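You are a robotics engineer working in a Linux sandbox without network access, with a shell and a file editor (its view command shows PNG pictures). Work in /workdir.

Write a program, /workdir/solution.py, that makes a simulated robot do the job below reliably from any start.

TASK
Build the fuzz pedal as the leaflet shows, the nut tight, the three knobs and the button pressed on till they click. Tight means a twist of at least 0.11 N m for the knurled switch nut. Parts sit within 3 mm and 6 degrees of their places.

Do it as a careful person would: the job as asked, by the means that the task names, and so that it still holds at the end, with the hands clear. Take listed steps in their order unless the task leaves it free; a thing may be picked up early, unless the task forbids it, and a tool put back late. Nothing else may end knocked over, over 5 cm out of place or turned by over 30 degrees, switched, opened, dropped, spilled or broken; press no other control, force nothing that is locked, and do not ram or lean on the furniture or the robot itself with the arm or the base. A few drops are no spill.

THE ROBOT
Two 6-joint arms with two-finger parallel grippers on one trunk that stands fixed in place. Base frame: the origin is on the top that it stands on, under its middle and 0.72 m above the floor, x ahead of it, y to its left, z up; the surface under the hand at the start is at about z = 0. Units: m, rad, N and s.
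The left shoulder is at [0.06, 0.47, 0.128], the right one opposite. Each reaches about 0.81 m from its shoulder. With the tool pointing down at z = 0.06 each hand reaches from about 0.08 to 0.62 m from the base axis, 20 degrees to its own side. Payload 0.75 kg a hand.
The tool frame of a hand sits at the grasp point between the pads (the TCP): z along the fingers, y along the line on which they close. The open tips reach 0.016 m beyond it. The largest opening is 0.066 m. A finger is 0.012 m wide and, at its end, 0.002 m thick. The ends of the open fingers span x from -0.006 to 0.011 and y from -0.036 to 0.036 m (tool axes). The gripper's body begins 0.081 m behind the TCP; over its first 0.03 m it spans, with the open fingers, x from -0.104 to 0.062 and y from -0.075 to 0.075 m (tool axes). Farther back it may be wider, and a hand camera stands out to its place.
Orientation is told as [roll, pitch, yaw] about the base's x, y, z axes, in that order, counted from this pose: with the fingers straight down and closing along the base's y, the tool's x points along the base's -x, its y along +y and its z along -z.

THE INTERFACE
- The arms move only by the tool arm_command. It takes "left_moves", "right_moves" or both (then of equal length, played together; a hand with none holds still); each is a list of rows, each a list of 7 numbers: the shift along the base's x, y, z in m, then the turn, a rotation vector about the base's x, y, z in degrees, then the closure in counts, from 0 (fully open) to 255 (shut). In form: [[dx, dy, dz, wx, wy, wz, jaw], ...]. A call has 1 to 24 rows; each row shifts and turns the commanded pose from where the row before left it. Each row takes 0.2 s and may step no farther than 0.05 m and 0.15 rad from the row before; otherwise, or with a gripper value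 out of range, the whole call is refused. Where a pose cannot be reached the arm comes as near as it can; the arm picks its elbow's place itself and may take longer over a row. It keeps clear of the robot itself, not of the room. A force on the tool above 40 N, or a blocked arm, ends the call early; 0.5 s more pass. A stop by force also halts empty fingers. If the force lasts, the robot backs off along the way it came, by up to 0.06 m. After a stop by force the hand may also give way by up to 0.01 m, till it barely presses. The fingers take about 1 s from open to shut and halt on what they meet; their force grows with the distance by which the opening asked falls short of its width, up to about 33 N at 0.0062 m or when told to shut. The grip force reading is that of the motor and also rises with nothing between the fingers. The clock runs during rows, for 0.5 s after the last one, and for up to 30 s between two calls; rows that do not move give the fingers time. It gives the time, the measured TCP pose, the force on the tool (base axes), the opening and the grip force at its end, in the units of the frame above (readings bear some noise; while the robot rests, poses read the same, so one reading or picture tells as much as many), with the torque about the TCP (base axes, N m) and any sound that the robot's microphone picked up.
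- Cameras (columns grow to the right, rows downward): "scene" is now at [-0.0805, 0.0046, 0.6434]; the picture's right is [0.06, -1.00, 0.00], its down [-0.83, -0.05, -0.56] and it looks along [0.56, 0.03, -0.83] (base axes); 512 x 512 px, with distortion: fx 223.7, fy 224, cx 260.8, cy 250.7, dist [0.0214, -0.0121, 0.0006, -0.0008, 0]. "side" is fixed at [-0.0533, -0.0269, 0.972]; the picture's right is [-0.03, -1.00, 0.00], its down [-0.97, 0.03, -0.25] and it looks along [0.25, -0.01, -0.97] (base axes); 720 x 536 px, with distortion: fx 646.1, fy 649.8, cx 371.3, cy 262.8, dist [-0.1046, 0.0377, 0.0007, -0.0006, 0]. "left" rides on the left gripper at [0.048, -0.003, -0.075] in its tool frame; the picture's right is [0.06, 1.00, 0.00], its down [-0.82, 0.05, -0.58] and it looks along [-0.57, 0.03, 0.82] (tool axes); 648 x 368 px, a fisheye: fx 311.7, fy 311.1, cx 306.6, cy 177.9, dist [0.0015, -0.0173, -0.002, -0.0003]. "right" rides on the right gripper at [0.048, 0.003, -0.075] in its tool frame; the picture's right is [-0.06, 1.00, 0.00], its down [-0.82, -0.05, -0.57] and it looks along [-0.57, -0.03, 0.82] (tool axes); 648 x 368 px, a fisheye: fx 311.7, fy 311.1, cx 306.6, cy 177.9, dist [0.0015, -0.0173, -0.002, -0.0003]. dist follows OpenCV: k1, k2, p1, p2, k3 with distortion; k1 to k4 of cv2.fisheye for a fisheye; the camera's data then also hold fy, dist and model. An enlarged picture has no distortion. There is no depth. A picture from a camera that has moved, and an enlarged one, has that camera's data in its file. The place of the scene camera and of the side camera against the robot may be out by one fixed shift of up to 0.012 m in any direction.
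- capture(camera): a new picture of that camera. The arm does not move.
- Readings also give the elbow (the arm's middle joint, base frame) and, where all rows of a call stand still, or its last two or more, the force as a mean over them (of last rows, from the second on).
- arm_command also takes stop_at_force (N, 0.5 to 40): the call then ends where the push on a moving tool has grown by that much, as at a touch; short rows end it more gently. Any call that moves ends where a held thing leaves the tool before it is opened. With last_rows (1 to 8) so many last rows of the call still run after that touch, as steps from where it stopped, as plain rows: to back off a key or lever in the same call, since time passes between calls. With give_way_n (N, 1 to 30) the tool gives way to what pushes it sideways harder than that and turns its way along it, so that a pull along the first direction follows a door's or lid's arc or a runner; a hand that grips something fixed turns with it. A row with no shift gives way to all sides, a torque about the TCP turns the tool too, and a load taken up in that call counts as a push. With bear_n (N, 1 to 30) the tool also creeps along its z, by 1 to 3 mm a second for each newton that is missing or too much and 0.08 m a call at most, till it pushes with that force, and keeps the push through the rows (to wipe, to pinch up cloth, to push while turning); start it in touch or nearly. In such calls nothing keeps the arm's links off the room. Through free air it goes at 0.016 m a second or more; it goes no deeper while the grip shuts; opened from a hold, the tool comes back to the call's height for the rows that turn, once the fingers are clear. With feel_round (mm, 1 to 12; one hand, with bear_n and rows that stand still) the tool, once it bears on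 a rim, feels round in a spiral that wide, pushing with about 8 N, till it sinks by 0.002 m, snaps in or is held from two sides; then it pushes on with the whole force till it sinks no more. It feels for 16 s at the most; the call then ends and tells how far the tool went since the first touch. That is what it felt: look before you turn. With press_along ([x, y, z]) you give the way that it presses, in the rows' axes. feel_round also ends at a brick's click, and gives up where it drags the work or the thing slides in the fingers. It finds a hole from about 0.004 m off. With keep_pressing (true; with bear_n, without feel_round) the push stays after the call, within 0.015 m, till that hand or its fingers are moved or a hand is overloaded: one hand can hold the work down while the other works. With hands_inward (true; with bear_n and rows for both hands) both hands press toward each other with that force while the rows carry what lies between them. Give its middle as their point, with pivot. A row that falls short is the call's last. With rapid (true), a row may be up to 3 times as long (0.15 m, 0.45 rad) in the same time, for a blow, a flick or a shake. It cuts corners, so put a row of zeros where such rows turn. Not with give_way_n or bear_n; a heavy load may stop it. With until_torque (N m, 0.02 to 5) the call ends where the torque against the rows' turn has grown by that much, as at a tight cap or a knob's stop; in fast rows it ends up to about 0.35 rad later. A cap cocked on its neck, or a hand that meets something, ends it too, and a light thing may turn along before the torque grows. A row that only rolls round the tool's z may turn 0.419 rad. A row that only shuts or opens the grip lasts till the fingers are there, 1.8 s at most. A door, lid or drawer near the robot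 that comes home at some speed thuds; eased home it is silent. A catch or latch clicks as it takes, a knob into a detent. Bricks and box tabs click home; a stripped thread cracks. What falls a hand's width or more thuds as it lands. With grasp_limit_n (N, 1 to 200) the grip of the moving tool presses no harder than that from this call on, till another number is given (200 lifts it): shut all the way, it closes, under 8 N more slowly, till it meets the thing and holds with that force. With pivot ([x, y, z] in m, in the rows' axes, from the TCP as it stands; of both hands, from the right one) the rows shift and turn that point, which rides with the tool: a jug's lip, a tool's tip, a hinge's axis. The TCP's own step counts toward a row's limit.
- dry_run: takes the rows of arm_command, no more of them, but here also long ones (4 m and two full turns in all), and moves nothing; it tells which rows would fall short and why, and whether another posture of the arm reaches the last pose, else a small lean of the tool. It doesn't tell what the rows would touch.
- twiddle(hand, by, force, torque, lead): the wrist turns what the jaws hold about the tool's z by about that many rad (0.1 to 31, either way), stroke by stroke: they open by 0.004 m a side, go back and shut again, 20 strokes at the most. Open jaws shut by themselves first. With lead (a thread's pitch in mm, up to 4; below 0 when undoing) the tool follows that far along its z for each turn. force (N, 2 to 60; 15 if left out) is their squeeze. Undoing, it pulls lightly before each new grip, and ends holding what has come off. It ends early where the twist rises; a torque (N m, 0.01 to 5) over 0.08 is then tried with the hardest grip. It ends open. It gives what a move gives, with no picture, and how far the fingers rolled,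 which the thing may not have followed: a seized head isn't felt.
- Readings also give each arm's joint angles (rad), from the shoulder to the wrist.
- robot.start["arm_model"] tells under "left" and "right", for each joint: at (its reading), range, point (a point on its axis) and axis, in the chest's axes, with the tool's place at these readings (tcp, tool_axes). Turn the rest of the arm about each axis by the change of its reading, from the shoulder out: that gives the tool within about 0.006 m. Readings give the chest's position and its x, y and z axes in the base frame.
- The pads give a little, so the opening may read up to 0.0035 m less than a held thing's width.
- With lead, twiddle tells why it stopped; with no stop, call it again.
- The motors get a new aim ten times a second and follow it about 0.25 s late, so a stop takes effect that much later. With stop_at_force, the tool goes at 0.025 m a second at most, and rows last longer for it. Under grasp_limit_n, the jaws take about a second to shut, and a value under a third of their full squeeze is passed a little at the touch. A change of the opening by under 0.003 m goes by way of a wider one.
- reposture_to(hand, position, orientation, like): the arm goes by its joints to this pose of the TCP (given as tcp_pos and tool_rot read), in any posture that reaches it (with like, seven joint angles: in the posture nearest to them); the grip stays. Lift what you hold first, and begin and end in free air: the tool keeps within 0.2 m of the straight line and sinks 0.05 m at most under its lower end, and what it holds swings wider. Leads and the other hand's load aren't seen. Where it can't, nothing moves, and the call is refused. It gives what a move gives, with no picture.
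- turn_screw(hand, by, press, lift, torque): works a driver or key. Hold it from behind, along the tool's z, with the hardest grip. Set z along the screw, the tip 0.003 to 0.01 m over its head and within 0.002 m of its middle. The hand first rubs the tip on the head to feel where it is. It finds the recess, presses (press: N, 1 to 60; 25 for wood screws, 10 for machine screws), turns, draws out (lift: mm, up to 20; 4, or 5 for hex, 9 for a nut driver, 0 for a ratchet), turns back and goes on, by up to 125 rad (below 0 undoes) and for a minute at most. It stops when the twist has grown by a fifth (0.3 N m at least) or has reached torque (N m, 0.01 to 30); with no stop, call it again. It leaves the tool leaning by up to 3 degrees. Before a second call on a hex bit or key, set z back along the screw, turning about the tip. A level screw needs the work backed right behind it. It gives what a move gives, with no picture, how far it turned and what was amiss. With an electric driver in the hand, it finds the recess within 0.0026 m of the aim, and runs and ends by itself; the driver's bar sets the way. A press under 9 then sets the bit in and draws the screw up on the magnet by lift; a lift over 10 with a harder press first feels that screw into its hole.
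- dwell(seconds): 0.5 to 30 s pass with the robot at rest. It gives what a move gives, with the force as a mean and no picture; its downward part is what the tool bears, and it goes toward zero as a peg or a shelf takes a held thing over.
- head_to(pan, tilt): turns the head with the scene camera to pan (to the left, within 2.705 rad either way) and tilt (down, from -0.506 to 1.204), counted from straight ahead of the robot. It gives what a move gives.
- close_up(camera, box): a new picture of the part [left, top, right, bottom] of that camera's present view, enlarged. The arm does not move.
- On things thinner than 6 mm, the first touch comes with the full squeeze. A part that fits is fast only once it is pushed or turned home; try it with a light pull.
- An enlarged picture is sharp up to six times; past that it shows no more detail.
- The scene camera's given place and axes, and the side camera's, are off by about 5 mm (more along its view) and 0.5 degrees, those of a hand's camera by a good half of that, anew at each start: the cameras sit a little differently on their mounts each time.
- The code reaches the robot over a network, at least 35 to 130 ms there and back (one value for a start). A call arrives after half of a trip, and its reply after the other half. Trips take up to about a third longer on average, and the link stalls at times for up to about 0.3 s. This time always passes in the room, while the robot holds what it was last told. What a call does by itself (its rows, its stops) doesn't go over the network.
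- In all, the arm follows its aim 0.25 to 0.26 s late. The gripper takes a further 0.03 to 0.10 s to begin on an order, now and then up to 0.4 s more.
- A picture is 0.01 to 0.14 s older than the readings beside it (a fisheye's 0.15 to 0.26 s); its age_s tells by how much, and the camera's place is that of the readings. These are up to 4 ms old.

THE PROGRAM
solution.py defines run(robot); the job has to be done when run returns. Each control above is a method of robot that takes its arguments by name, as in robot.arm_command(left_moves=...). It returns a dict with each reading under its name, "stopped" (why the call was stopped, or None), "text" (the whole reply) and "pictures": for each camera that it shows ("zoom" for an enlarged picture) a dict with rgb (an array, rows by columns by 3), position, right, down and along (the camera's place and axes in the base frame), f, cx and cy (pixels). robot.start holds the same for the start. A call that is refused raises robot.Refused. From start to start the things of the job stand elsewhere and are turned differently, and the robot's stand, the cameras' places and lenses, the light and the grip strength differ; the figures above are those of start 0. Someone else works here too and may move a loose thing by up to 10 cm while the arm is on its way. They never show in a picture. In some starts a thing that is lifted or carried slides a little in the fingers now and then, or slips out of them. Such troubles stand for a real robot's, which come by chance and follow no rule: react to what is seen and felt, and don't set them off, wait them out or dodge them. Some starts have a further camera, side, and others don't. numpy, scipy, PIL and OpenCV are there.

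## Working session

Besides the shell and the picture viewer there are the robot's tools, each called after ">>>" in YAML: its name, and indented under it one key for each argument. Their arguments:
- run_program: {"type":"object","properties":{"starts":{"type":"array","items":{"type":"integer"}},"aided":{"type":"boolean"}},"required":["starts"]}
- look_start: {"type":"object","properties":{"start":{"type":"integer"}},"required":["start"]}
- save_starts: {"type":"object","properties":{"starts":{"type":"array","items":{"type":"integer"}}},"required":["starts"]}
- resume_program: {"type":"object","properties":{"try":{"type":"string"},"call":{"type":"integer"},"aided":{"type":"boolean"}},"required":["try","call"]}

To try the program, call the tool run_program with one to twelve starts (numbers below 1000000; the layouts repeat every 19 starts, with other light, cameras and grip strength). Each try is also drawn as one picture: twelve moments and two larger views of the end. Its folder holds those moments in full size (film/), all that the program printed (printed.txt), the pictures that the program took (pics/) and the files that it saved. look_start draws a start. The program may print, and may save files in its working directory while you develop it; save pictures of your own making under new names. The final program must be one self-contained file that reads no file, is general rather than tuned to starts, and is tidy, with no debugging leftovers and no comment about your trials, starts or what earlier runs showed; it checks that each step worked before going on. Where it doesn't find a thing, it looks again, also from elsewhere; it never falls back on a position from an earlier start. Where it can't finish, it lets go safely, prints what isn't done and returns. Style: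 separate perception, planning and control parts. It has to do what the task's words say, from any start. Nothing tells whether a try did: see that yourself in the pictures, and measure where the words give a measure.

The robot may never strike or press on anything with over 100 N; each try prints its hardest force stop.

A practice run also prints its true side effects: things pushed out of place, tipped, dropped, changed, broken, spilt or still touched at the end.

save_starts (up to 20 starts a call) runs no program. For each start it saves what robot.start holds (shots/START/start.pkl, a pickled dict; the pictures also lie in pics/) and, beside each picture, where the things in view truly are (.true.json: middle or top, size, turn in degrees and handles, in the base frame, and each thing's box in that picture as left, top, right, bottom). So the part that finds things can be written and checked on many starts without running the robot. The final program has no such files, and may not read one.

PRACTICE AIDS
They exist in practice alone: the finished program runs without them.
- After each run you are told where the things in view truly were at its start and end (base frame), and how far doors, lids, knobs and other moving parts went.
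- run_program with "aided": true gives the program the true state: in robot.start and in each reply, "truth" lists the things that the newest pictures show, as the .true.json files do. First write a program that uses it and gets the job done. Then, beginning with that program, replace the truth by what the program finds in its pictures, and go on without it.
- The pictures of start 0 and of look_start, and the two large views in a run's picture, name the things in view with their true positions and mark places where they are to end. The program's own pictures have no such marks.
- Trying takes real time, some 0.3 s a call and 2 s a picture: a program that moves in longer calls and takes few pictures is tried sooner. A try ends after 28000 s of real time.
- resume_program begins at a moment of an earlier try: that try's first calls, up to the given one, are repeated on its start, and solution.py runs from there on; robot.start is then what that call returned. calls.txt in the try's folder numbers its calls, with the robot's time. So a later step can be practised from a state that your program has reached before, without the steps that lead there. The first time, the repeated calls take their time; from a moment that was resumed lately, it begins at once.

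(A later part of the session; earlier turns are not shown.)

```bash
cd /workdir; cat src/30_fit.py src/35_belief.py src/45_eyes.py
```

```text
# ======================================================================================
# Perception: fitting a model's edges to a picture
# ======================================================================================

class View:
    """An enlarged (pinhole) picture with its brightness and colour gradients at several scales."""

    CHANNELS = np.array([[0.33, 0.45, 0.22], [0.9, -0.9, 0.0], [0.35, 0.35, -0.7]], np.float32)

    def __init__(self, picture):
        self.rgb = picture["rgb"]
        self.f, self.centre = float(picture["f"]), np.array([picture["cx"], picture["cy"]], float)
        self.size = np.array(self.rgb.shape[1::-1])
        self.frame = camera_frame(picture)
        self._levels = {}

    def project(self, points):
        return self.centre + self.f * points[:, :2] / np.maximum(points[:, 2:], 1e-4)

    def ray(self, pixels):
        pixels = np.atleast_2d(pixels)
        return np.c_[(pixels - self.centre) / self.f, np.ones(len(pixels))]

    def level(self, level):
        """Gradients along x and y and the local brightness of the picture halved `level` times."""
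        if level not in self._levels:
            image = cv2.transform(self.rgb.astype(np.float32), self.CHANNELS)
            for _ in range(level):
                image = cv2.pyrDown(image)
            image = cv2.GaussianBlur(image, (0, 0), 0.7)
            slopes = [cv2.Sobel(image, cv2.CV_32F, dx, 1 - dx, scale=0.125) for dx in (1, 0)]
            self._levels[level] = (*slopes, cv2.GaussianBlur(image[..., 0], (0, 0), 2.0) + 12)
        return self._levels[level]

    def oriented(self, level):
        """Edge strength for each of eight directions of the edge's normal, slightly widened."""
        if ("oriented", level) not in self._levels:
            gx, gy, light = self.level(level)
            xx, yy, xy = (gx * gx).sum(2), (gy * gy).sum(2), (gx * gy).sum(2)
            maps = []
            for angle in np.arange(8) * np.pi / 8:
                cos, sin = np.float32(np.cos(angle)), np.float32(np.sin(angle))
                across = cos * cos * xx + 2 * cos * sin * xy + sin * sin * yy
                power = np.maximum(across - 3 * (xx + yy - across), 0) / light ** 2
                strength = power / (power + np.float32(0.045 ** 2))
                maps.append(cv2.GaussianBlur(strength, (0, 0), 0.8) - 0.6 * cv2.blur(strength, (9, 9)))
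            self._levels["oriented", level] = maps
        return self._levels["oriented", level]


def camera_frame(picture):
    left, _, right = np.linalg.svd(np.array([picture["right"], picture["down"], picture["along"]], float).T)
    return pose(picture["position"], left @ right)


def visible_edges(view, shape, seen, blockers):
    """Pixels, normals, weights and pose derivatives of the edges in sight.

    `seen` is the part's pose in the camera frame; `blockers` lists (shape, pose in the camera
    frame, margin) of whatever may stand in front of it.
    """
    eye = inverse(seen)[:3, 3]
    points, tangents, weights = shape.edges(eye)
    in_camera = apply(seen, points)
    pixels = view.project(in_camera)
    keep = (weights > 0) & (in_camera[:, 2] > 0.02) & np.all((pixels > 4) & (pixels < view.size - 5), 1)
    keep[keep] = ~shape.hides(points[keep], eye, -0.12 * MM)
    for other, frame, margin in blockers:
        back = inverse(frame)
        keep[keep] = ~other.hides(apply(back, in_camera[keep]), back[:3, 3], margin)
    points, in_camera, pixels = points[keep], in_camera[keep], pixels[keep]
    along = (view.project(in_camera + 1e-4 * tangents[keep] @ seen[:3, :3].T) - pixels) * in_camera[:, 2:] / view.f / 1e-4
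    normals = unit(np.c_[-along[:, 1], along[:, 0]])
    depth = in_camera[:, 2:]
    by_shift = view.f / depth * np.c_[normals, -(normals * in_camera[:, :2]).sum(1) / depth[:, 0]] @ seen[:3, :3]
    weights = weights[keep] * np.clip(np.linalg.norm(along, axis=1), 0, 1)
    return pixels, normals, weights, np.c_[by_shift, np.cross(points, by_shift)]


def edge_peaks(view, level, pixels, normals, reach):
    """Offsets (in full-size pixels) and strengths of the edges found along each normal."""
    scale = 2 ** level
    steps = np.arange(-reach - 1, reach + 2, dtype=np.float32)
    tangents = np.c_[normals[:, 1], -normals[:, 0]]
    grid = (pixels[:, None, None] / scale + steps[None, :, None, None] * normals[:, None, None]
            + np.array([-2.0, 0, 2.0])[None, None, :, None] * tangents[:, None, None])
    grid = grid.reshape(len(pixels), -1, 2).astype(np.float32)
    gx, gy, light = (cv2.remap(image, grid, None, cv2.INTER_LINEAR, borderMode=cv2.BORDER_REPLICATE)
                     .reshape(len(pixels), len(steps), 3, -1).mean(2) for image in view.level(level))
    nx, ny = normals[:, 0, None, None], normals[:, 1, None, None]
    across, along = ((gx * nx + gy * ny) ** 2).sum(2), ((gx * ny - gy * nx) ** 2).sum(2)
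    size = np.sqrt(across)
    before, here, after = size[:, :-2], size[:, 1:-1], size[:, 2:]
    around = np.minimum(np.roll(size, 3, 1), np.roll(size, -3, 1))[:, 1:-1]
    power = np.maximum((here - 0.7 * np.minimum(around, here)) ** 2 - 4 * along[:, 1:-1], 0)
    strength = ((here >= before) & (here > after)) * np.sqrt(power) / light[:, 1:-1, 0]
    offsets = steps[1:-1] + np.clip(0.5 * (before - after) / np.minimum(before - 2 * here + after, -1e-6), -0.5, 0.5)
    return offsets * scale, strength


@dataclass
class Fit:
    seen: np.ndarray            # the part's pose in the camera frame
    information: np.ndarray     # what the picture alone says about a step of that pose
    score: float                # share of the expected edges that were found
    support: float              # weight of the edges found


def match_edges(offsets, strength, predicted, width):
    """Where each sample's edge most likely lies, how sure that is, and how well it is met."""
    near = np.exp(-0.5 * ((offsets - predicted[:, None]) / width) ** 2)
    power = strength ** 2
    votes = near * power / (power + 0.08 ** 2)
    total = votes.sum(1) + 1e-9
    return (votes * offsets).sum(1) / total, total / (total + 0.1), (near * power / (power + 0.03 ** 2)).max(1)


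def refine(view, shape, seen, prior, covariance, blockers=(), levels=(2, 1, 0, 0)):
    """Pull the pose onto the picture's edges, from coarse to fine, held near the prior pose."""
    stiffness = np.linalg.inv(covariance)
    fit = Fit(seen, np.zeros((6, 6)), 0.0, 0.0)
    for level in levels:
        pixels, normals, weights, slopes = visible_edges(view, shape, fit.seen, blockers)
        if len(pixels) < 12:
            return Fit(fit.seen, np.zeros((6, 6)), 0.0, 0.0)
        offsets, strength = edge_peaks(view, level, pixels, normals, 7)
        error, step = offset(prior, fit.seen), np.zeros(6)
        noise = np.hypot(0.5 * 2 ** level, 0.06 * MM * view.f / np.linalg.norm(fit.seen[:3, 3]))
        worth = weights * min(1.0, 40 / weights.sum()) / noise ** 2
        for width in np.array([2.6, 2.6, 1.9, 1.9, 1.4, 1.4, 1.1, 1.1]) * 2 ** level:
            target, sure, _ = match_edges(offsets, strength, slopes @ step, width)
            information = slopes.T @ (slopes * (sure * worth)[:, None])
            step = np.linalg.solve(information + stiffness, slopes.T @ (sure * worth * target) - stiffness @ error)
        found = match_edges(offsets, strength, slopes @ step, 1.3 * 2 ** level)[2] @ weights
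        fit = Fit(nudged(fit.seen, step), information, found / weights.sum(), found)
    return fit


def slide(view, shape, seen, radius, level, blockers=()):
    """The best shift of the model across the picture within `radius` pixels: (score, shifted pose)."""
    pixels, normals, weights, _ = visible_edges(view, shape, seen, blockers)
    if len(pixels) < 12:
        return -1.0, seen
    every = max(1, len(pixels) // 140)
    pixels, normals, weights = pixels[::every], normals[::every], weights[::every]
    scale = 2 ** level
    reach = int(np.ceil(radius / scale))
    maps = view.oriented(level)
    height, width = maps[0].shape
    bins = np.round(np.arctan2(normals[:, 1], normals[:, 0]) / (np.pi / 8)).astype(int) % 8
    total = np.zeros((2 * reach + 1, 2 * reach + 1), np.float32)
    for (u, v), direction, weight in zip(np.round(pixels / scale).astype(int) - reach, bins, weights.astype(np.float32)):
        u0, v0, u1, v1 = max(u, 0), max(v, 0), min(u + 2 * reach + 1, width), min(v + 2 * reach + 1, height)
        total[v0 - v:v1 - v, u0 - u:u1 - u] += weight * maps[direction][v0:v1, u0:u1]
    row, column = np.unravel_index(np.argmax(total), total.shape)
    middle = pixels.mean(0)
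    old, new = unit(view.ray([middle, middle + scale * np.array([column - reach, row - reach])]))
    return total[row, column] / (weights.sum() + 3), pose(rotation=rot(np.cross(old, new))) @ seen


def guesses(view, shape, prior, covariance, blockers, level):
    """Poses round the prior that differ in the model's size and turn, spaced to suit the level."""
    _, normals, weights, slopes = visible_edges(view, shape, prior, blockers)
    if len(weights) < 12:
        return [prior]
    root = np.linalg.cholesky(covariance)
    scale = np.sqrt(weights / weights.sum())[:, None]
    moves = scale * slopes @ root
    moves -= scale * normals @ np.linalg.lstsq(scale * normals, moves, rcond=None)[0]
    _, sizes, ways = np.linalg.svd(moves, full_matrices=False)
    spacing = 1.5 * 2 ** level
    while np.prod(2 * (counts := np.floor(2.5 * sizes / spacing + 0.3).astype(int)) + 1) > 80:
        spacing *= 1.15
    steps = [np.array(index) * spacing / np.maximum(sizes, 1e-6)
             for index in itertools.product(*(range(-n, n + 1) for n in counts))]
    return [nudged(prior, root @ ways.T @ step) for step in steps if step @ step < 12]


def locate(view, shape, priors, covariance, blockers=(), keep=3):
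    """Search the picture round each prior pose and return the fit that explains it best."""
    middle = shape.middle()
    per_metre = view.f / max(np.linalg.norm(apply(priors[0], middle)), 0.03)
    to_middle = carried_over(pose(middle))[:3]
    across = priors[0][:3, :3] @ to_middle
    across -= np.outer(unit(apply(priors[0], middle)), unit(apply(priors[0], middle)) @ across)
    radius = 3 * np.sqrt(np.linalg.eigvalsh(across @ covariance @ across.T)[-1]) * per_metre + 8
    size = np.ptp(shape.corners(), axis=0).max() * per_metre
    level = int(np.clip(np.log2(size / 45), 0, 2))
    tried = [(*slide(view, shape, guess, radius, level, blockers), prior)
             for prior in priors for guess in guesses(view, shape, prior, covariance, blockers, level)]
    tried.sort(key=lambda entry: -entry[0])
    levels = (*range(level, 0, -1), 0, 0)
    stiffness = np.linalg.inv(covariance)
    fits = []
    for _, start, prior in tried[:keep]:
        fit = refine(view, shape, start, prior, covariance, blockers, (level, *levels))
        error = offset(prior, fit.seen)
        fits.append((fit.support / (fit.support / max(fit.score, 1e-6) + 8) - 0.002 * error @ stiffness @ error, fit))
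    return max(fits, key=lambda entry: entry[0])[1]


# ======================================================================================
# Perception: one joint estimate of where hands, cameras and things truly are
# ======================================================================================

class Belief:
    """A Kalman filter over a tree of frames whose root, None, is the robot's base frame.

    A hand hangs on its arm's read joint angles plus two unknown errors for each joint: a lasting
    bias, and a play that changes whenever the joint turns.
    """

    BIAS = np.array([15, 20, 20, 40, 40, 40]) * 1e-3
    PLAY = np.array([1.2, 1.5, 2.0, 4.0, 4.0, 4.0]) * 1e-3

    def __init__(self):
        self.parent, self.local, self.block = {}, {}, {}
        self.shapes, self.chains, self.angles = {}, {}, {}
        self.covariance = np.zeros((0, 0))

    def add_arm(self, hand, chain, angles):
        self.chains[hand], self.angles[hand] = chain, angles
        self.place(hand + " bias", None, np.zeros(6), np.diag(self.BIAS ** 2))
        self.place(hand + " play", None, np.zeros(6), np.diag(self.PLAY ** 2))
        self.place(hand, None, pose(), spread(0.5 * MM, 0.15 * DEG))

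    def place(self, name, parent, local, covariance):
        """Set a frame anew, forgetting what was known of it."""
        if name not in self.block:
            self.block[name] = slice(len(self.covariance), len(self.covariance) + 6)
            self.covariance = block_diag(self.covariance, covariance)
        block = self.block[name]
        self.covariance[block, :] = self.covariance[:, block] = 0
        self.covariance[block, block] = covariance
        self.parent[name], self.local[name] = parent, local

    def loosen(self, name, covariance):
        self.covariance[self.block[name], self.block[name]] += covariance

    def attach(self, name, parent):
        """Let a frame ride on another one from now on."""
        local, slopes = self._between(parent, name)
        change = np.eye(len(self.covariance))
        change[self.block[name]] = slopes
        self.covariance = change @ self.covariance @ change.T
        self.parent[name], self.local[name] = parent, local

    def arm_moved(self, hand, angles):
        kept = np.exp(-np.abs(angles - self.angles[hand]) / 0.04 - 0.02)
        block = self.block[hand + " play"]
        self.covariance[block, :] *= kept[:, None]
        self.covariance[:, block] *= kept
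        self.covariance[block, block] += np.diag((1 - kept ** 2) * self.PLAY ** 2)
        self.local[hand + " play"] *= kept
        self.angles[hand] = angles

    def true_chain(self, hand):
        """The arm's kinematics from read joint angles to where the fingers truly are."""
        chain = copy.copy(self.chains[hand])
        chain.zero = chain.zero - self.local[hand + " bias"] - self.local[hand + " play"]
        chain.tool = chain.tool @ self.local[hand]
        return chain

    def _frame(self, name):
        slopes = np.zeros((6, len(self.covariance)))
        if name is None:
            return pose(), slopes
        if name in self.chains:
            frame, by_joint = self.true_chain(name).jacobian(self.angles[name])
            slopes[:, self.block[name + " bias"]] = slopes[:, self.block[name + " play"]] = by_joint
        else:
            above, slopes = self._frame(self.parent[name])
            frame, slopes = above @ self.local[name], carried_over(self.local[name]) @ slopes
        slopes[:, self.block[name]] += np.eye(6)
        return frame, slopes

    def _between(self, outer, name):
        (first, first_slopes), (second, second_slopes) = self._frame(outer), self._frame(name)
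        between = inverse(first) @ second
        return between, second_slopes - carried_over(between) @ first_slopes

    def pose(self, name, outer=None):
        return self._between(outer, name)[0]

    def doubt(self, name, outer=None):
        slopes = self._between(outer, name)[1]
        return slopes @ self.covariance @ slopes.T

    def observe(self, name, outer, measured, information):
        """Take in a measurement of one frame's pose in another; it may leave directions open."""
        start, change = dict(self.local), np.zeros(len(self.covariance))
        for _ in range(3):
            between, slopes = self._between(outer, name)
            reach = self.covariance @ slopes.T
            gain = reach @ np.linalg.solve(np.eye(6) + information @ slopes @ reach, information)
            change = gain @ (offset(between, measured) + slopes @ change)
            for key, block in self.block.items():
                self.local[key] = start[key] + change[block] if start[key].ndim == 1 else nudged(start[key], change[block])
        self.covariance -= gain @ reach.T
        self.covariance = (self.covariance + self.covariance.T) / 2


# ======================================================================================
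# Perception: looking with a hand's camera
# ======================================================================================

class HandCamera:
    """Takes enlarged pictures from one hand and works what they show into the belief."""

    def __init__(self, robot, belief, hand):
        picture = robot.start["pictures"][hand]
        self.robot, self.belief, self.hand, self.name = robot, belief, hand, hand + " camera"
        self.f, self.centre = picture["f"], np.array([picture["cx"], picture["cy"]])
        self.size = np.array(picture["rgb"].shape[1::-1])
        self.mount = inverse(read_pose(robot.start, hand)) @ camera_frame(picture)
        belief.place(self.name, hand, self.mount, spread(3.5 * MM, 0.35 * DEG))

    def pixels(self, points):
        """Where points of the camera frame lie in the whole fisheye picture."""
        aside = np.linalg.norm(points[:, :2], axis=1, keepdims=True)
        return self.centre + self.f * np.arctan2(aside, points[:, 2:]) * unit(points[:, :2])

    def snap(self, name):
        """A picture of as much of the thing as can be in sight, wherever it may be."""
        seen = self.belief.pose(name, self.name)
        points = self.belief.shapes[name].edges(inverse(seen)[:3, 3])[0]
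        for shape, frame, margin in self.blockers(name):
            back = inverse(frame)
            open_view = ~shape.hides(apply(back @ seen, points), back[:3, 3], margin - 1.5 * MM)
            points = points[open_view] if open_view.sum() > 10 else points
        spots = self.pixels(apply(seen, points))
        doubt = np.sqrt(np.linalg.eigvalsh(self.belief.doubt(name, self.name)[:3, :3])[-1])
        slack = 8 + 3 * self.f * doubt / np.linalg.norm(seen[:3, 3])
        limits = np.maximum(self.centre - 210, 0), np.minimum(self.centre + 210, self.size - 1)
        low, high = np.clip(spots.min(0) - slack, *limits), np.clip(spots.max(0) + slack, *limits)
        half = np.maximum((high - low) / 2, 55)
        middle = np.clip((low + high) / 2, half, self.size - half - 1)
        return self.close_up([*(middle - half), *(middle + half)])

    def close_up(self, box):
        view = View(self.robot.close_up(camera=self.hand, box=[int(edge) for edge in box])["pictures"]["zoom"])
        chain = self.belief.chains[self.hand]
        angles = chain.solve(view.frame @ inverse(self.mount), self.belief.angles[self.hand])
        if angles is not None:
            self.belief.arm_moved(self.hand, angles)
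        return view

    def blockers(self, name):
        """What may stand between the camera and the thing."""
        found = []
        place = self.belief.pose(name)[:3, 3]
        for other, shape in self.belief.shapes.items():
            if other != name and (other in PARTS or other == self.hand) and (name, other) != ("switch", "base"):
                if np.linalg.norm(self.belief.pose(other)[:3, 3] - place) < 0.2:
                    touching = {self.belief.parent[other], other} & {self.belief.parent[name], name} - {None}
                    margin = 0.8 * MM if other == self.hand else -0.2 * MM if touching else 1.0 * MM
                    found.append((shape, self.belief.pose(other, self.name), margin))
        return found

    def fit(self, view, name, turns=(0,), slack=0.0):
        """The thing's best fit in the view, sought round where it is believed to be."""
        prior = self.belief.pose(name, self.name)
        covariance = 1.5 * self.belief.doubt(name, self.name) + spread(0.2 * MM, 0.3 * DEG) + slack
        priors = [prior @ pose(rotation=rot(EZ * turn)) for turn in turns]
        return locate(view, self.belief.shapes[name], priors, covariance, self.blockers(name))

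    def take_in(self, name, fit):
        """Work a fit into the belief, allowing for the model's own errors."""
        sight = fit.seen[:3, :3].T @ fit.seen[:3, 3]
        floor = spread(0.06 * MM, 0.15 * DEG)
        floor[:3, :3] += np.outer(sight, sight) * 0.003 ** 2
        information = fit.information @ np.linalg.inv(np.eye(6) + floor @ fit.information)
        self.belief.observe(name, self.name, fit.seen, information)

    def surprise(self, name, fit):
        """The squared distance, in standard deviations, of a fit from what was believed."""
        error = offset(self.belief.pose(name, self.name), fit.seen)
        doubt = self.belief.doubt(name, self.name) + spread(0.25 * MM, 0.3 * DEG)
        return error @ np.linalg.solve(np.eye(6) + fit.information @ doubt, fit.information @ error)

    def look(self, *names):
        """Measure these things, each in a picture of its own; returns those that were seen."""
        seen = []
        for name in names:
            fit = self.fit(self.snap(name), name)
            if fit.score > 0.5 and fit.support > 12 and self.surprise(name, fit) < 40:
                self.take_in(name, fit)
                seen.append(name)
        return seen

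    def find_fingers(self):
        """Learn how the camera sits on the hand from the open fingers in its picture."""
        view = self.close_up([*(self.centre - 160), *(self.centre + 160)])
        fit = self.fit(view, self.hand)
        if fit.score > 0.5:
            self.belief.observe(self.hand, self.name, fit.seen, fit.information)
        return fit.score > 0.5
```

```bash
cd /workdir; cat src/50_kinematics.py src/55_room.py src/60_grasps.py src/70_arm.py
```

```text
# ======================================================================================
# Planning: kinematics
# ======================================================================================

DOWN = np.diag([-1.0, 1.0, -1.0])


def read_pose(readings, hand):
    turn = Rotation.from_euler("xyz", readings[hand + "_tool_rot"]).as_matrix()
    return pose(readings[hand + "_tcp_pos"], turn @ DOWN)


class Chain:
    """The six joints of one arm, from the model that the robot gives of itself."""

    def __init__(self, start, hand):
        model = start["arm_model"][hand]
        self.used = [k for k, axis in enumerate(model["axis"]) if np.any(axis)]
        chest = pose(start["chest position"], np.array(start["chest axes"]).T)
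        self.zero = np.array(model["at"])[self.used]
        self.low, self.high = np.array(model["range"])[self.used].T
        self.points = apply(chest, np.array(model["point"])[self.used])
        self.axes = unit(np.array(model["axis"])[self.used]) @ chest[:3, :3].T
        left, _, right = np.linalg.svd(np.array(model["tool_axes"]).T)
        self.tool = chest @ pose(model["tcp"], left @ right)

    def links(self, angles):
        """The tool's pose, and a point on each joint's axis with that axis."""
        turn, shift = np.eye(3), np.zeros(3)
        points, axes = np.zeros((6, 3)), np.zeros((6, 3))
        for k, change in enumerate(angles - self.zero):
            points[k], axes[k] = turn @ self.points[k] + shift, turn @ self.axes[k]
            turn = turn @ rot(self.axes[k] * change)
            shift = points[k] - turn @ self.points[k]
        return pose(shift, turn) @ self.tool, points, axes

    def forward(self, angles):
        return self.links(angles)[0]

    def jacobian(self, angles):
        """The tool's pose, and its step (in its own axes) for a turn of each joint."""
        tool, points, axes = self.links(angles)
        return tool, np.c_[np.cross(axes, tool[:3, 3] - points) @ tool[:3, :3], axes @ tool[:3, :3]].T

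    def solve(self, target, near):
        """Joint angles that reach the pose, found from a posture nearby; None if there are none."""
        angles = np.array(near, float)
        for _ in range(20):
            tool, slopes = self.jacobian(angles)
            error = offset(tool, target)
            if np.abs(error).max() < 2e-5:
                return angles
            step = np.linalg.solve(slopes.T @ slopes + 1e-7 * np.eye(6), slopes.T @ error)
            angles += step * min(1.0, 0.5 / np.abs(step).max())
        return None

    def posture(self, target, near=None):
        """Joint angles for the pose with the elbow up and bent and every joint well in range, or None."""
        wrist = target[:3, 3] - 0.2 * target[:3, 2] - self.points[1]
        if np.linalg.norm(wrist) > 0.59:
            return None
        fresh = near is None
        if fresh:
            near = np.array([self.axes[0, 2] * np.arctan2(wrist[1], wrist[0]), 0.2, 1.6, 0.0, 1.3, 0.0])
            tool, slopes = self.jacobian(near)
            near[5] = np.sign(slopes[5, 5]) * yaw_of(inverse(tool) @ target)
        angles = self.solve(target, near)
        if angles is None:
            return None
        if fresh:
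            angles[5] = wrap(angles[5])
        fits = np.all((angles > self.low + 0.15) & (angles < self.high - 0.15))
        return angles if fits and angles[2] > 0.55 and angles[4] > 0.25 else None

    def line(self, start, end, spacing=0.02):
        """Postures that take the tool straight from one to the other, the last joint turning evenly."""
        first, last = (self.forward(np.r_[angles[:5], 0]) for angles in (start, end))
        count = 1 + int(max(np.linalg.norm(last[:3, 3] - first[:3, 3]) / spacing, np.abs(end - start).max() / 0.25))
        postures, near = [], np.r_[start[:5], 0]
        for share in np.arange(1, count + 1) / count:
            near = self.solve(blend(first, last, share), near)
            if near is None or np.any((near < self.low) | (near > self.high)):
                return None
            postures.append(near + (0, 0, 0, 0, 0, start[5] + share * (end[5] - start[5])))
        return postures


# ======================================================================================
# Planning: clearance and routes
# ======================================================================================

HAND_BALLS = np.array([(48, 0, -75, 17), (-72, 0, -118, 38), (0, 0, -135, 42), (0, 0, -170, 42), (0, 0, -205, 45)]
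                      + [(0, y, -98, 32) for y in (-52, -26, 0, 26, 52)]) * MM


@functools.lru_cache(maxsize=64)
def hand_balls(opening):
    """Balls (x, y, z, radius) in the tool frame that stand for the hand at an opening in millimetres."""
    fingers = [(2.4 + x * (5 + 0.35 * up), side * (opening / 2 + out), 16 - up, 0)
               for up in (0, 3, 6, 10, 14, 19, 25, 32, 40, 50, 60, 72) for side in (-1, 1)
               for x in (-1, -0.5, 0, 0.5, 1) for out in (0.1 * up, min(1.5 + 0.35 * up, 22))]
    return np.vstack([np.array(fingers) * MM, HAND_BALLS])


def load_balls(shape, in_tool):
    """Points on the box round a carried part, in the tool frame."""
    low, high = shape.bounds()
    grid = [np.linspace(a, b, 2 + int((b - a) / 0.015)) for a, b in zip(low, high)]
    points = apply(in_tool, list(itertools.product(*grid)))
    return np.c_[points, np.zeros(len(points))]


class Room:
    """The things that stand about, as they are now believed to stand."""

    def __init__(self, belief, without=()):
        self.things = []
        for name, shape in belief.shapes.items():
            if name not in (*HANDS, *without) and belief.parent[name] not in HANDS:
                frame, (low, high) = belief.pose(name), shape.bounds()
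                self.things.append((shape, inverse(frame), apply(frame, shape.middle()), np.linalg.norm(high - low) / 2))

    def gap(self, frame, balls, most=0.03):
        """The least distance between the things and these balls, given in a frame."""
        points, gap = apply(frame, balls[:, :3]), most
        for shape, back, middle, radius in self.things:
            near = np.linalg.norm(points - middle, axis=1) - balls[:, 3] < radius + gap
            if near.any():
                gap = min(gap, (shape.distance(apply(back, points[near])) - balls[near, 3]).min())
        return gap

    def arm_gap(self, chain, angles, balls):
        """The clearance of hand and forearm; the fingertips may come down to the table."""
        tool, points, _ = chain.links(angles)
        forearm = np.c_[np.linspace(points[4], points[2], 8), np.full(8, 0.045)]
        over_table = apply(tool, balls[:, :3])[:, 2] - balls[:, 3]
        over_table[balls[:, 2] > 0] += 4 * MM
        return min(self.gap(tool, balls), self.gap(pose(), forearm), over_table.min())


def ready_pose(hand, x=0.22, y=0.24, z=0.13):
    """The tool pointing down on the hand's own side, with the camera facing the middle of the table."""
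    side = 1 if hand == "left" else -1
    return pose((x, side * y, z), rot(-side * 45 * DEG * EZ) @ DOWN)


def route(room, chain, hand, start, end, balls):
    """The lowest and straightest way between two postures that keeps clear, or the best there is."""
    ends = [chain.forward(angles) for angles in (start, end)]
    wanted = min(0.015, *(room.arm_gap(chain, angles, balls) - 0.001 for angles in (start, end)))
    top, best = max(frame[2, 3] for frame in ends), (-np.inf, None)
    for detour, rise in itertools.product((None, (0.2, 0.2), (0.22, 0.05)), (None, 0.0, 0.025, 0.05, 0.09)):
        stops = [start, end]
        if rise is not None:
            stops[1:1] = [chain.solve(shifted(frame, (top + rise - frame[2, 3]) * EZ), angles)
                          for frame, angles in zip(ends, (start, end))]
        if detour is not None:
            middle = chain.posture(ready_pose(hand, *detour, max(top + (rise or 0), 0.09)))
            stops.insert(len(stops) // 2, None if middle is None else np.r_[middle[:5], (start[5] + end[5]) / 2])
        if any(stop is None for stop in stops):
            continue
        legs = [chain.line(a, b) for a, b in zip(stops, stops[1:])]
        if all(leg is not None for leg in legs):
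            postures = sum(legs, [])
            gap = min(room.arm_gap(chain, angles, balls) for angles in postures)
            if gap >= wanted:
                return postures
            best = max(best, (gap, postures), key=lambda entry: entry[0])
    return best[1] if best[0] > min(wanted, 0.0) - 0.002 else None


# ======================================================================================
# Planning: grasps and places
# ======================================================================================

LEANS = (0, 10, -10, 20, -20, 30, -30, 40, -40)


@dataclass
class Grasp:
    hand: str
    tool: np.ndarray        # the tool's pose in the part's frame
    width: float            # of the part between the pads (mm)
    opening: float          # of the fingers on the way in (mm)
    goal: np.ndarray        # the pose in which the part is to be set down
    cost: float


def backed(tool, distance):
    return tool @ pose((0, 0, -distance))


def gripping_pose(grip, turn, lean):
    return pose(np.array(grip.centre) * MM, rot(turn * DEG * EZ) @ DOWN @ rot(lean * DEG * EY)) @ pose(-PADS)


def lean_cost(tool):
    return (np.arccos(np.clip(-tool[2, 2], -1, 1)) / (20 * DEG)) ** 2


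def stance_cost(room, chain, tool, opening, lift):
    """How awkward it is to stand at this tool pose and to leave it by `lift`; inf where it cannot be."""
    raised = chain.posture(shifted(tool, lift))
    angles = None if raised is None else chain.posture(tool, raised)
    if angles is None:
        return np.inf
    gap = min(room.arm_gap(chain, posture, hand_balls(opening)) for posture in (angles, (angles + raised) / 2, raised))
    if gap < 1.0 * MM:
        return np.inf
    return (lean_cost(tool) + (max(1.2 - raised[2], 0) / 0.3) ** 2 + (max(6 * MM - gap, 0) / (2.5 * MM)) ** 2
            + 0.05 * angles[5] ** 2 + 10 * max(abs(angles[5]) - 2.5, 0))


def choose_grasp(belief, name, goals, hands=HANDS):
    """The handiest grasp that both takes the part from where it lies and sets it at one of the goals.

    `goals` lists (cost, pose) for the part.
    """
    part, lying, room = PARTS[name], belief.pose(name), Room(belief, [name])
    chains, known = {hand: belief.true_chain(hand) for hand in hands}, {}

    def setting_cost(hand, tool, width):
        key = (hand, width, *np.round(tool[:3].ravel(), 4) + 0.0)
        if key not in known:
            known[key] = stance_cost(room, chains[hand], tool, min(width + 5, FULL_OPENING), 0.06 * EZ)
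        return known[key]

    best = Grasp(None, None, 0, 0, None, np.inf)
    for lean, hand, grip in itertools.product(LEANS, hands, part.grips):
        least = min(lean_cost(goal @ gripping_pose(grip, 0, lean)) + extra for extra, goal in goals)
        for turn in grip.turns:
            in_part = gripping_pose(grip, turn, lean)
            tool = lying @ in_part
            for opening, cost in ((min(grip.width + 14, FULL_OPENING), 0.0), (min(grip.width + 8, FULL_OPENING), 1.0)):
                if cost + lean_cost(tool) + least < best.cost:
                    cost += stance_cost(room, chains[hand], tool, opening, -0.05 * tool[:3, 2])
                    for extra, goal in goals:
                        if cost + extra + lean_cost(goal @ in_part) < best.cost:
                            total = cost + extra + setting_cost(hand, goal @ in_part, grip.width)
                            if total < best.cost:
                                best = Grasp(hand, in_part, grip.width, opening, goal, total)
    return best if best.hand else None


def seat_of(name):
    return pose(np.array(PARTS[name].seat) * MM)


def spun(frame, turns):
    return [frame @ pose(rotation=rot(turn * DEG * EZ)) for turn in turns]


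# ======================================================================================
# Control: one arm
# ======================================================================================

class Trouble(Exception):
    """A step did not go as planned."""


class Arm:
    """Moves one hand to poses of the belief, allowing for the friction in its joints."""

    FRICTION = np.array([3, 13, 4.5, 3.5, 4, 4]) * 1e-3     # by how much a turning joint trails its aim
    SMALLEST = np.array([0.5, 1.5, 1.2, 1.2, 1.5, 1.2]) * 1e-3

    def __init__(self, robot, belief, hand):
        self.robot, self.belief, self.hand = robot, belief, hand
        self.chain = Chain(robot.start, hand)
        belief.add_arm(hand, self.chain, self.read_angles(robot.start))
        self.camera = HandCamera(robot, belief, hand)
        self.aim, self.sag = self.angles.copy(), np.zeros(6)
        self.opening = FULL_OPENING
        self.note(robot.start)

    @property
    def angles(self):
        return self.belief.angles[self.hand]

    @property
    def tool(self):
        return self.belief.pose(self.hand)

    @property
    def load(self):
        return next((name for name in PARTS if self.belief.parent.get(name) == self.hand), None)

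    def read_angles(self, reply):
        rough = np.array(reply[self.hand + "_joint angles"])[self.chain.used]
        fine = self.chain.solve(read_pose(reply, self.hand), rough)
        return fine if fine is not None and np.abs(fine - rough).max() < 0.02 else rough

    def note(self, reply):
        self.reply, self.width = reply, reply[self.hand + "_gripper_width"] / MM
        self.force = np.array(reply[self.hand + "_force"])
        self.belief.shapes[self.hand] = finger_shape(FULL_OPENING if self.width > 65.3 else round(self.width, 1))
        self.belief.arm_moved(self.hand, self.read_angles(reply))

    def send(self, aims, still=0, **options):
        """One call through these aims for the joints; returns why it was stopped, if it was."""
        jaw = float(np.clip(255 * (1 - self.opening / FULL_OPENING), 0, 255))
        frames = [self.chain.forward(angles) for angles in (self.aim, *aims)]
        rows = [[*(b[:3, 3] - a[:3, 3]).tolist(), *(rotvec(b[:3, :3] @ a[:3, :3].T) / DEG).tolist(), jaw]
                for a, b in zip(frames, frames[1:])] + [[0.0] * 6 + [jaw]] * still
        self.note(self.robot.arm_command(**{self.hand + "_moves": rows}, **options))
        if self.reply["stopped"] or "bear_n" in options:
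            self.aim = self.angles.copy()
        elif len(aims):
            self.aim = aims[-1]
            self.sag = np.clip(self.sag, self.aim - self.angles - self.FRICTION, self.aim - self.angles + self.FRICTION)
        return self.reply["stopped"]

    def follow(self, postures, speed=0.18, still=0, **options):
        """Go through the postures, starting and stopping gently; returns why it was stopped, if it was."""
        path = np.array([self.angles, *postures])
        frames = [self.chain.forward(angles) for angles in path]
        steps = np.array([offset(a, b) for a, b in zip(frames, frames[1:])])
        rows = np.maximum(np.linalg.norm(steps[:, :3], axis=1) / (0.2 * speed), np.linalg.norm(steps[:, 3:], axis=1) / 0.125)
        along = np.r_[0, np.cumsum(rows + 1e-9)]
        calls, before = int(np.ceil(along[-1] / 20)), self.angles
        for call in range(calls):
            count = int(np.ceil(along[-1] / calls)) + 2 * (along[-1] > 1)
            pace = np.minimum(1, np.minimum(np.arange(1, count + 1), np.arange(count, 0, -1)) / 3 + 0.2)
            aims, lead = [], self.aim - self.angles
            for mark in (call + np.cumsum(pace) / pace.sum()) * along[-1] / calls:
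                angles = np.array([np.interp(mark, along, joint) for joint in path.T])
                turning = np.abs(angles - before) > self.SMALLEST
                lead = np.where(turning, self.sag + self.FRICTION * np.sign(angles - before), lead)
                before = np.where(turning, angles, before)
                aims.append(angles + lead)
            if self.send(aims, still * (call == calls - 1), **options):
                return self.reply["stopped"]
        return None

    def balls(self):
        balls = hand_balls(round(self.width))
        if self.load is None:
            return balls
        return np.vstack([balls, load_balls(self.belief.shapes[self.load], self.belief.pose(self.load, self.hand))])

    def travel(self, target):
        """Go to a tool pose through free air."""
        chain = self.belief.true_chain(self.hand)
        end = chain.posture(target)
        postures = None if end is None else route(Room(self.belief), chain, self.hand, self.angles, end, self.balls())
        if postures is None:
            raise Trouble(f"the {self.hand} hand has no free way")
        if self.follow(postures, still=1):
            raise Trouble(f"the {self.hand} hand was stopped on its way: {self.reply['stopped']}")

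    def glide(self, target, speed=0.06, **options):
        """Go straight to a tool pose nearby; returns why it was stopped, if it was."""
        chain = self.belief.true_chain(self.hand)
        end = chain.solve(target, self.angles)
        postures = None if end is None else chain.line(self.angles, end)
        if postures is None:
            raise Trouble(f"the {self.hand} hand cannot reach")
        return self.follow(postures, speed, **options)

    def miss(self, target):
        """The shift of the pads and the turn, both in base axes, that would bring the tool to the target."""
        tool = self.tool
        return np.r_[apply(target, PADS) - apply(tool, PADS), rotvec(target[:3, :3] @ tool[:3, :3].T)]

    def settle(self, target, across=0.8 * MM, height=2.0 * MM, angle=1.2 * DEG, tries=8):
        """Correct the tool's pose till it is this near the target; the demand eases with each try.

        The shoulder has by far the most friction, so it is not turned back where the other joints
        can do the work.
        """
        allowed = np.array([across, across, height, angle, angle, angle])
        for attempt in range(tries):
            error = self.miss(target) / allowed
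            if max(np.hypot(*error[:2]), abs(error[2]), np.linalg.norm(error[3:])) < 1 + 0.06 * attempt:
                return
            tool, points, axes = self.belief.true_chain(self.hand).links(self.angles)
            slopes = np.c_[np.cross(axes, apply(tool, PADS) - points), axes].T / allowed[:, None]
            step = np.linalg.lstsq(slopes, error, rcond=None)[0]
            others = np.linalg.lstsq(slopes * (1, 0, 1, 1, 1, 1), error, rcond=None)[0]
            if step[1] < 0 and np.linalg.norm(slopes @ others - error) < 0.8:
                step = others
            if self.follow([self.angles + step], 0.06, still=1):
                raise Trouble(f"the {self.hand} hand was stopped: {self.reply['stopped']}")

    def set_jaws(self, opening, **options):
        self.opening = opening
        self.send([], still=1, **options)
```

```bash
cd /workdir; cat src/80_steps.py tools/harness.py tools/ed.py tools/viz.py tools/mont.py; cat solution.py
```

```text
# ======================================================================================
# Control: the steps of the job
# ======================================================================================

class Lost(Trouble):
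    """A part is not where it was believed to be."""


class Job:
    def __init__(self, robot):
        self.robot, self.belief = robot, Belief()
        self.arms = {hand: Arm(robot, self.belief, hand) for hand in HANDS}
        self.active = None
        exact = spread(0.1 * MM, 0.01 * DEG)
        fixtures = {"post": (pillar((48, 0, 30), (40, 30, 700)), (0, 0, 0))}
        for hand, arm in self.arms.items():
            fixtures[hand + " foot"] = pillar((115, 0, 20), (80, 20, 190)), arm.chain.points[0] * (1, 1, 0)
        for name, (shape, place) in fixtures.items():
            self.belief.shapes[name] = shape
            self.belief.place(name, None, pose(place), exact)

    def park(self, arm):
        side = 1 if arm.hand == "left" else -1
        arm.travel(pose((0.27, side * 0.44, 0.2), DOWN))

    def use(self, hand):
        if self.active not in (None, hand):
            self.park(self.arms[self.active])
        self.active = hand
        return self.arms[hand]

    def fitted(self):
        return [name for name in PARTS if self.belief.parent.get(name) == "base"]

    def landmarks(self, name):
        """What to look at on the pedal to find a part's place."""
        if "shell" not in self.fitted():
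            return ["base"]
        return ["shell", "board" if name in SHAFTS else "switch"]

    def lies_flat(self, name, height=0.0):
        frame = self.belief.pose(name)
        flat = pose((*frame[:2, 3], height), rot(yaw_of(frame) * EZ))
        self.belief.observe(name, None, flat, np.diag(np.array([0, 0, 1 / (0.4 * MM), 1 / (0.2 * DEG), 1 / (0.2 * DEG), 0]) ** 2))

    def pick(self, name, goals):
        belief = self.belief
        grasp = choose_grasp(belief, name, goals)
        if grasp is None:
            raise Trouble(f"no grasp for the {PARTS[name].label}")
        arm = self.use(grasp.hand)
        arm.opening = grasp.opening
        arm.travel(backed(belief.pose(name) @ grasp.tool, 0.075))
        if not arm.camera.look(name):
            raise Lost(name)
        grasp = choose_grasp(belief, name, goals, [arm.hand])
        arm.opening = grasp.opening
        clear = belief.shapes[name].bounds()[1][2] - grasp.tool[2, 3] + 0.016 + 0.008
        arm.travel(backed(belief.pose(name) @ grasp.tool, clear + 0.01))
        if not arm.camera.look(name):
            raise Lost(name)
        arm.settle(backed(belief.pose(name) @ grasp.tool, clear), 1.2 * MM, 4 * MM, 1.5 * DEG)
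        arm.glide(backed(belief.pose(name) @ grasp.tool, 0.002), still=1)
        arm.camera.look(name)
        arm.settle(belief.pose(name) @ grasp.tool, 1.0 * MM, 1.3 * MM, 1.2 * DEG)
        arm.set_jaws(0)
        if abs(arm.width - grasp.width + 1) > 3.5:
            raise Trouble(f"the {PARTS[name].label} is not between the fingers")
        belief.attach(name, arm.hand)
        belief.loosen(name, spread(1.0 * MM, 3 * DEG))
        arm.glide(shifted(arm.tool, 0.04 * EZ), 0.08, still=1)
        if not arm.camera.look(name):
            raise Lost(name)
        return arm, grasp

    def holding_at(self, arm, frame, height=0.0):
        """The tool pose that holds the carried part this high over a pose."""
        return shifted(frame, height * EZ) @ inverse(self.belief.pose(arm.load, arm.hand))

    def release(self, arm, parent=None, rise=0.05):
        name = arm.load
        arm.set_jaws(min(arm.width + 7, FULL_OPENING))
        self.belief.attach(name, parent)
        self.belief.loosen(name, spread(1.0 * MM, 2 * DEG))
        arm.glide(backed(arm.tool, rise), 0.08, still=1)

    def seat(self, arm, grasp):
        """Where the carried part belongs; a round part keeps the turn that was planned."""
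        name = arm.load
        frame = self.belief.pose("base") @ seat_of(name)
        if name in SHAFTS:
            frame = self.belief.pose("board") @ inverse(seat_of("board")) @ seat_of(name)
        if PARTS[name].round:
            frame = frame @ pose(rotation=rot(yaw_of(inverse(frame) @ grasp.goal) * EZ))
        return frame

    def line_up(self, arm, grasp):
        name = arm.load
        entry = PARTS[name].entry * MM
        aside = shifted(self.seat(arm, grasp), max(entry + 0.02, 0.07 - PARTS[name].seat[2] * MM) * EZ)
        if name == "shell":
            aside = shifted(aside, 0.0 * EZ - 0.075 * (grasp.goal @ grasp.tool)[:3, 0])
        arm.travel(self.holding_at(arm, aside))
        arm.camera.look(name, *self.landmarks(name))
        if name == "shell":
            arm.glide(self.holding_at(arm, self.seat(arm, grasp), 0.064), 0.1)
        arm.glide(self.holding_at(arm, self.seat(arm, grasp), entry + 0.006), still=1)
        arm.camera.look(name, *self.landmarks(name))
        arm.settle(self.holding_at(arm, self.seat(arm, grasp), entry + 0.003), 0.7 * MM, 2 * MM, 0.8 * DEG)

    def goals_for(self, name):
        seat = shifted(self.belief.pose("base") @ seat_of(name), PARTS[name].drop * MM * EZ)
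        turns = range(0, 360, 15) if PARTS[name].round else (0,)
        return [(0.0, goal) for goal in spun(seat, turns)]


"""Dev-only: logging, overlays, checkpoints."""
import sys, os, pickle, time, traceback; sys.path.insert(0,'/workdir'); sys.path.insert(0,'/workdir/tools')
import lib
from lib import *
from viz import overlay
np.set_printoptions(linewidth=200,suppress=True,precision=2)
TRUE={'base':'pedal base','battery':'block battery','board':'circuit board','shell':'pedal shell','washer':'nylon washer','nut':'knurled switch nut','button':'footswitch button','red':'red pedal knob','cream':'cream pedal knob','blue':'blue pedal knob'}
LOG=open('log.txt','w'); os.makedirs('ov',exist_ok=True)
def log(*a): print(f'[{P.n}]',*a,file=LOG,flush=True)
class Proxy:
    n=0; truth={}; t=0
    def bind(s,robot): s.r=robot; s.start=robot.start; s.Refused=robot.Refused; s.note(robot.start); return s
    def note(s,r):
        s.t=r.get('t',s.t)
        for t in r.get('truth') or []:
            if isinstance(t,dict): s.truth[t['name']]=t
    def __getattr__(s,k):
        if k.startswith('__') or k in('r','start','Refused'): raise AttributeError(k)
        def call(**kw):
            r=getattr(s.r,k)(**kw); s.n+=1; s.note(r)
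            if k not in('close_up','capture'):
                h=kw.get('hand') or ('left' if 'left_moves' in kw else 'right'); rows=kw.get(h+'_moves')
                o={a:b for a,b in kw.items() if not a.endswith('moves')}
                extra=[l for l in r['text'].split('\n') if l.strip() and not l.startswith(('t:','left_','right_','chest','head pan','left joints','right joints'))]
                log(f"t={r['t']:.0f}",k if k!='arm_command' else '',h[0],len(rows or ()),(np.sum(rows,0)[:3]*1000).round(1) if rows else '',o or '','p',(np.array(r[h+'_tcp_pos'])*1000).round(1),'F',r[h+'_force'],'Tz',r[h+'_torque'][2],'w',round(r[h+'_gripper_width']*1000,1),r[h+'_finger_force'],r['stopped'] or '',' | '.join(extra)[:400])
            return r
        return call
    def __reduce__(s): return (getP,())
P=Proxy()
def getP(): return P
def mmdeg(e): return np.r_[e[:3]/MM,e[3:]/DEG].round(1)
_fit=HandCamera.fit; _look=HandCamera.look; ITEMS=[]
def fit(self,view,name,*a,**k):
    t=time.time(); prior=self.belief.pose(name,self.name); sd=np.sqrt(np.diag(self.belief.doubt(name,self.name))); bl=self.blockers(name); f=_fit(self,view,name,*a,**k)
    log('   fit',name,f'{f.score:.2f} {f.support:.0f} chi {self.surprise(name,f):.0f} f{view.f:.0f}','innov',mmdeg(offset(prior,f.seen)),'sd',mmdeg(sd),f'{time.time()-t:.1f}s')
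    if ITEMS and ITEMS[0][0] is not view: ITEMS.clear()
    ITEMS.append((view,self.belief.shapes[name],f.seen,bl,f'{name} {f.score:.2f}'))
    cv2.imwrite(f'ov/{P.n:03d}.jpg',overlay(view,[i[1:4] for i in ITEMS],text=f'{P.n} '+' '.join(i[4] for i in ITEMS)))
    return f
HandCamera.fit=fit
_cg=lib.choose_grasp
def cg(belief,name,*a,**k):
    t=time.time(); g=_cg(belief,name,*a,**k)
    log('   grasp',name,None if g is None else (g.hand,f'cost {g.cost:.1f} open {g.opening:.0f} z-axis in part',g.tool[:3,2].round(2),'cam side',(belief.pose(name)@g.tool)[:2,0].round(1),(g.goal@g.tool)[:2,0].round(1)),f'{time.time()-t:.1f}s'); return g
lib.choose_grasp=cg
def checkpoint(job,tag,extra=None):
    st=P.start; P.start=None
    pickle.dump((job,extra,P.n),open(f'cp_{tag}.pkl','wb')); P.start=st; log('== checkpoint',tag); print('cp',tag,P.n)
def restore(run,tag):
    job,extra,P.n=pickle.load(open(f'/workdir/runs/{run}/cp_{tag}.pkl','rb')); return job,extra
def true_pose(name):
    t=P.truth[TRUE[name]]; T=pose(t['centre'],rot(EZ*t['yaw']*DEG)); return T@pose([-.001*(name=='battery'),0,-t['size'][2]/2]),t['tilt']
def fake_survey(job,names=None):
    P.head_to(pan=0.0,tilt=1.1); P.capture(camera='scene'); B=job.belief; rng=np.random.default_rng(0)
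    for n in names or PARTS:
        if TRUE[n] not in P.truth: print('no truth',n); continue
        T,tilt=true_pose(n); B.shapes[n]=PARTS[n].shape; B.place(n,None,T,spread(3*MM,np.array([1+tilt,1+tilt,3])*DEG))
    if names: return
    ex=spread(.1*MM,.01*DEG)
    for n,k,sh in(('knob tray','knob board',tray_shape(170,130)),('case tray','case board',tray_shape(200,180))):
        t=P.truth[k]; B.shapes[n]=sh; B.place(n,None,pose([*t['centre'][:2],0],rot(EZ*t['yaw']*DEG)),ex)
    B.shapes['mic']=pillar((33,215,350),(28,350,470)); B.place('mic',None,pose([*P.truth['boom microphone']['centre'][:2],0]),ex)
    B.shapes['leaflets']=leaflet_shape(); B.place('leaflets',None,pose([P.truth['pedal leaflet']['centre'][0]-.1,0,0]),ex)
def rel(job,n):
    B=job.belief; return mmdeg(offset(B.pose('base')@seat_of(n),B.pose(n)))
def true_rel(n):
    return mmdeg(offset(true_pose('base')[0]@seat_of(n),true_pose(n)[0])),true_pose(n)[1],P.truth[TRUE[n]]['foot_top_z']
def calib(job):
    B=job.belief
    for h in HANDS: log('   calib',h,'bias',(B.local[h+' bias']*1000).round(),'flange',mmdeg(offset(pose(),B.local[h])),'sd',mmdeg(np.sqrt(np.diag(B.covariance[B.block[h],B.block[h]]))),'cam',(B.local[h+' camera'][:3,3]*1000).round(1))
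def sub(p,*pairs):
    p='/workdir/'+p; s=open(p).read()
    for a,b in pairs:
        assert a in s,(p,a[:60]); s=s.replace(a,b)
    open(p,'w').write(s)
def between(p,a,b,new):
    p='/workdir/'+p; s=open(p).read(); i=s.index(a); j=s.index(b,i) if b else len(s); open(p,'w').write(s[:i]+new+s[j:])
import sys; sys.path.insert(0,'/workdir'); sys.path.insert(0,'/workdir/tools')
from lib import *
def overlay(view,items,blockers=(),gam=0.65,size=None,text=None):
    im=(255*(view.rgb[...,::-1]/255.)**gam).astype(np.uint8).copy()
    s=1 if size is None else size/im.shape[1]
    if size: im=cv2.resize(im,None,fx=s,fy=s,interpolation=cv2.INTER_AREA if s<1 else cv2.INTER_CUBIC)
    for shape,seen,*bl in items:
        px,n,w,_=visible_edges(view,shape,seen,bl[0] if bl else blockers)
        if len(px)==0: continue
        o,st=edge_peaks(view,0,px,n,4); g=match_edges(o,st,np.zeros(len(px)),1.3)[2]
        for p,q in zip((px+0.5)*s-0.5,g):
            cv2.circle(im,(int(round(p[0]*16)),int(round(p[1]*16))),14,(0,255,0) if q>0.4 else (0,0,255),-1,cv2.LINE_AA,4)
    if text: cv2.putText(im,text,(3,14),0,0.45,(0,255,255),1)
    return im
def sheet(ims,cols,out):
    h=max(i.shape[0] for i in ims); w=max(i.shape[1] for i in ims); rows=(len(ims)+cols-1)//cols
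    M=np.zeros((rows*h,cols*w,3),np.uint8)
    for k,i in enumerate(ims): M[(k//cols)*h:(k//cols)*h+i.shape[0],(k%cols)*w:(k%cols)*w+i.shape[1]]=i
    cv2.imwrite(out,M)
import sys, cv2, numpy as np
def mont(files,out,cols=2,scale=1.0,label=True):
    ims=[cv2.imread(f) for f in files]
    ims=[cv2.resize(i,None,fx=scale,fy=scale,interpolation=cv2.INTER_AREA if scale<1 else cv2.INTER_CUBIC) for i in ims]
    h=max(i.shape[0] for i in ims); w=max(i.shape[1] for i in ims)
    rows=(len(ims)+cols-1)//cols
    M=np.zeros((rows*h,cols*w,3),np.uint8)
    for k,i in enumerate(ims):
        y,x=(k//cols)*h,(k%cols)*w
        M[y:y+i.shape[0],x:x+i.shape[1]]=i
        if label: cv2.putText(M,'/'.join(files[k].split('/')[-1:]),(x+3,y+14),0,0.45,(0,255,255),1)
    cv2.imwrite(out,M)
if __name__=='__main__':
    mont(sys.argv[4:],sys.argv[1],int(sys.argv[2]),float(sys.argv[3]))
import sys; sys.path.insert(0,'/workdir/tools')
from harness import *
def relook(job,arm,name,tag):
    job.belief.loosen('base',spread(np.array([1,1,0])*MM,np.array([0,0,1])*DEG)); job.belief.loosen(name,spread(.7*MM,2*DEG))
    arm.camera.look(*job.landmarks(name),name); log(tag,rel(job,name),true_rel(name))
def run(robot):
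    P.bind(robot); job,_=restore('010_start7','shell'); B=job.belief
    for h in HANDS:
        B.local[h+' camera']=pose((.0024,0,0))@B.local[h+' camera']; B.local[h]=B.local[h]@pose((-.0024*(h=='left'),0,0)); B.shapes[h]=finger_shape(66.0)
    B.shapes['switch']=switch_shape(Shape(0.8)); B.place('switch','base',pose(),spread(.01*MM,.01*DEG))
    name='washer'
    arm,grasp=job.pick(name,job.goals_for(name)); job.line_up(arm,grasp); log('lined up',rel(job,name))
    for z in(.019,.014,.010,.006):
        arm.settle(job.holding_at(arm,job.seat(arm,grasp),z),.7*MM,2*MM,tries=2); log('step',rel(job,name))
    relook(job,arm,name,'down')
    job.release(arm,'base',0.04); job.belief.loosen(name,spread(np.array([1,1,4])*MM,2*DEG)); relook(job,arm,name,'released'); checkpoint(job,name)
    name='nut'
    arm,grasp=job.pick(name,job.goals_for(name)); job.line_up(arm,grasp); log('lined up',rel(job,name)); checkpoint(job,'nut_lined',(arm.hand,grasp))
    for z in(.017,.012,.008,.005):
        arm.settle(job.holding_at(arm,job.seat(arm,grasp),z),.7*MM,2*MM,tries=2); log('step',rel(job,name))
    relook(job,arm,name,'down')
    job.release(arm,'base',0.04); job.belief.loosen(name,spread(np.array([1,1,4])*MM,2*DEG)); relook(job,arm,name,'released'); checkpoint(job,'nut_on',arm.hand)
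    calib(job)
```

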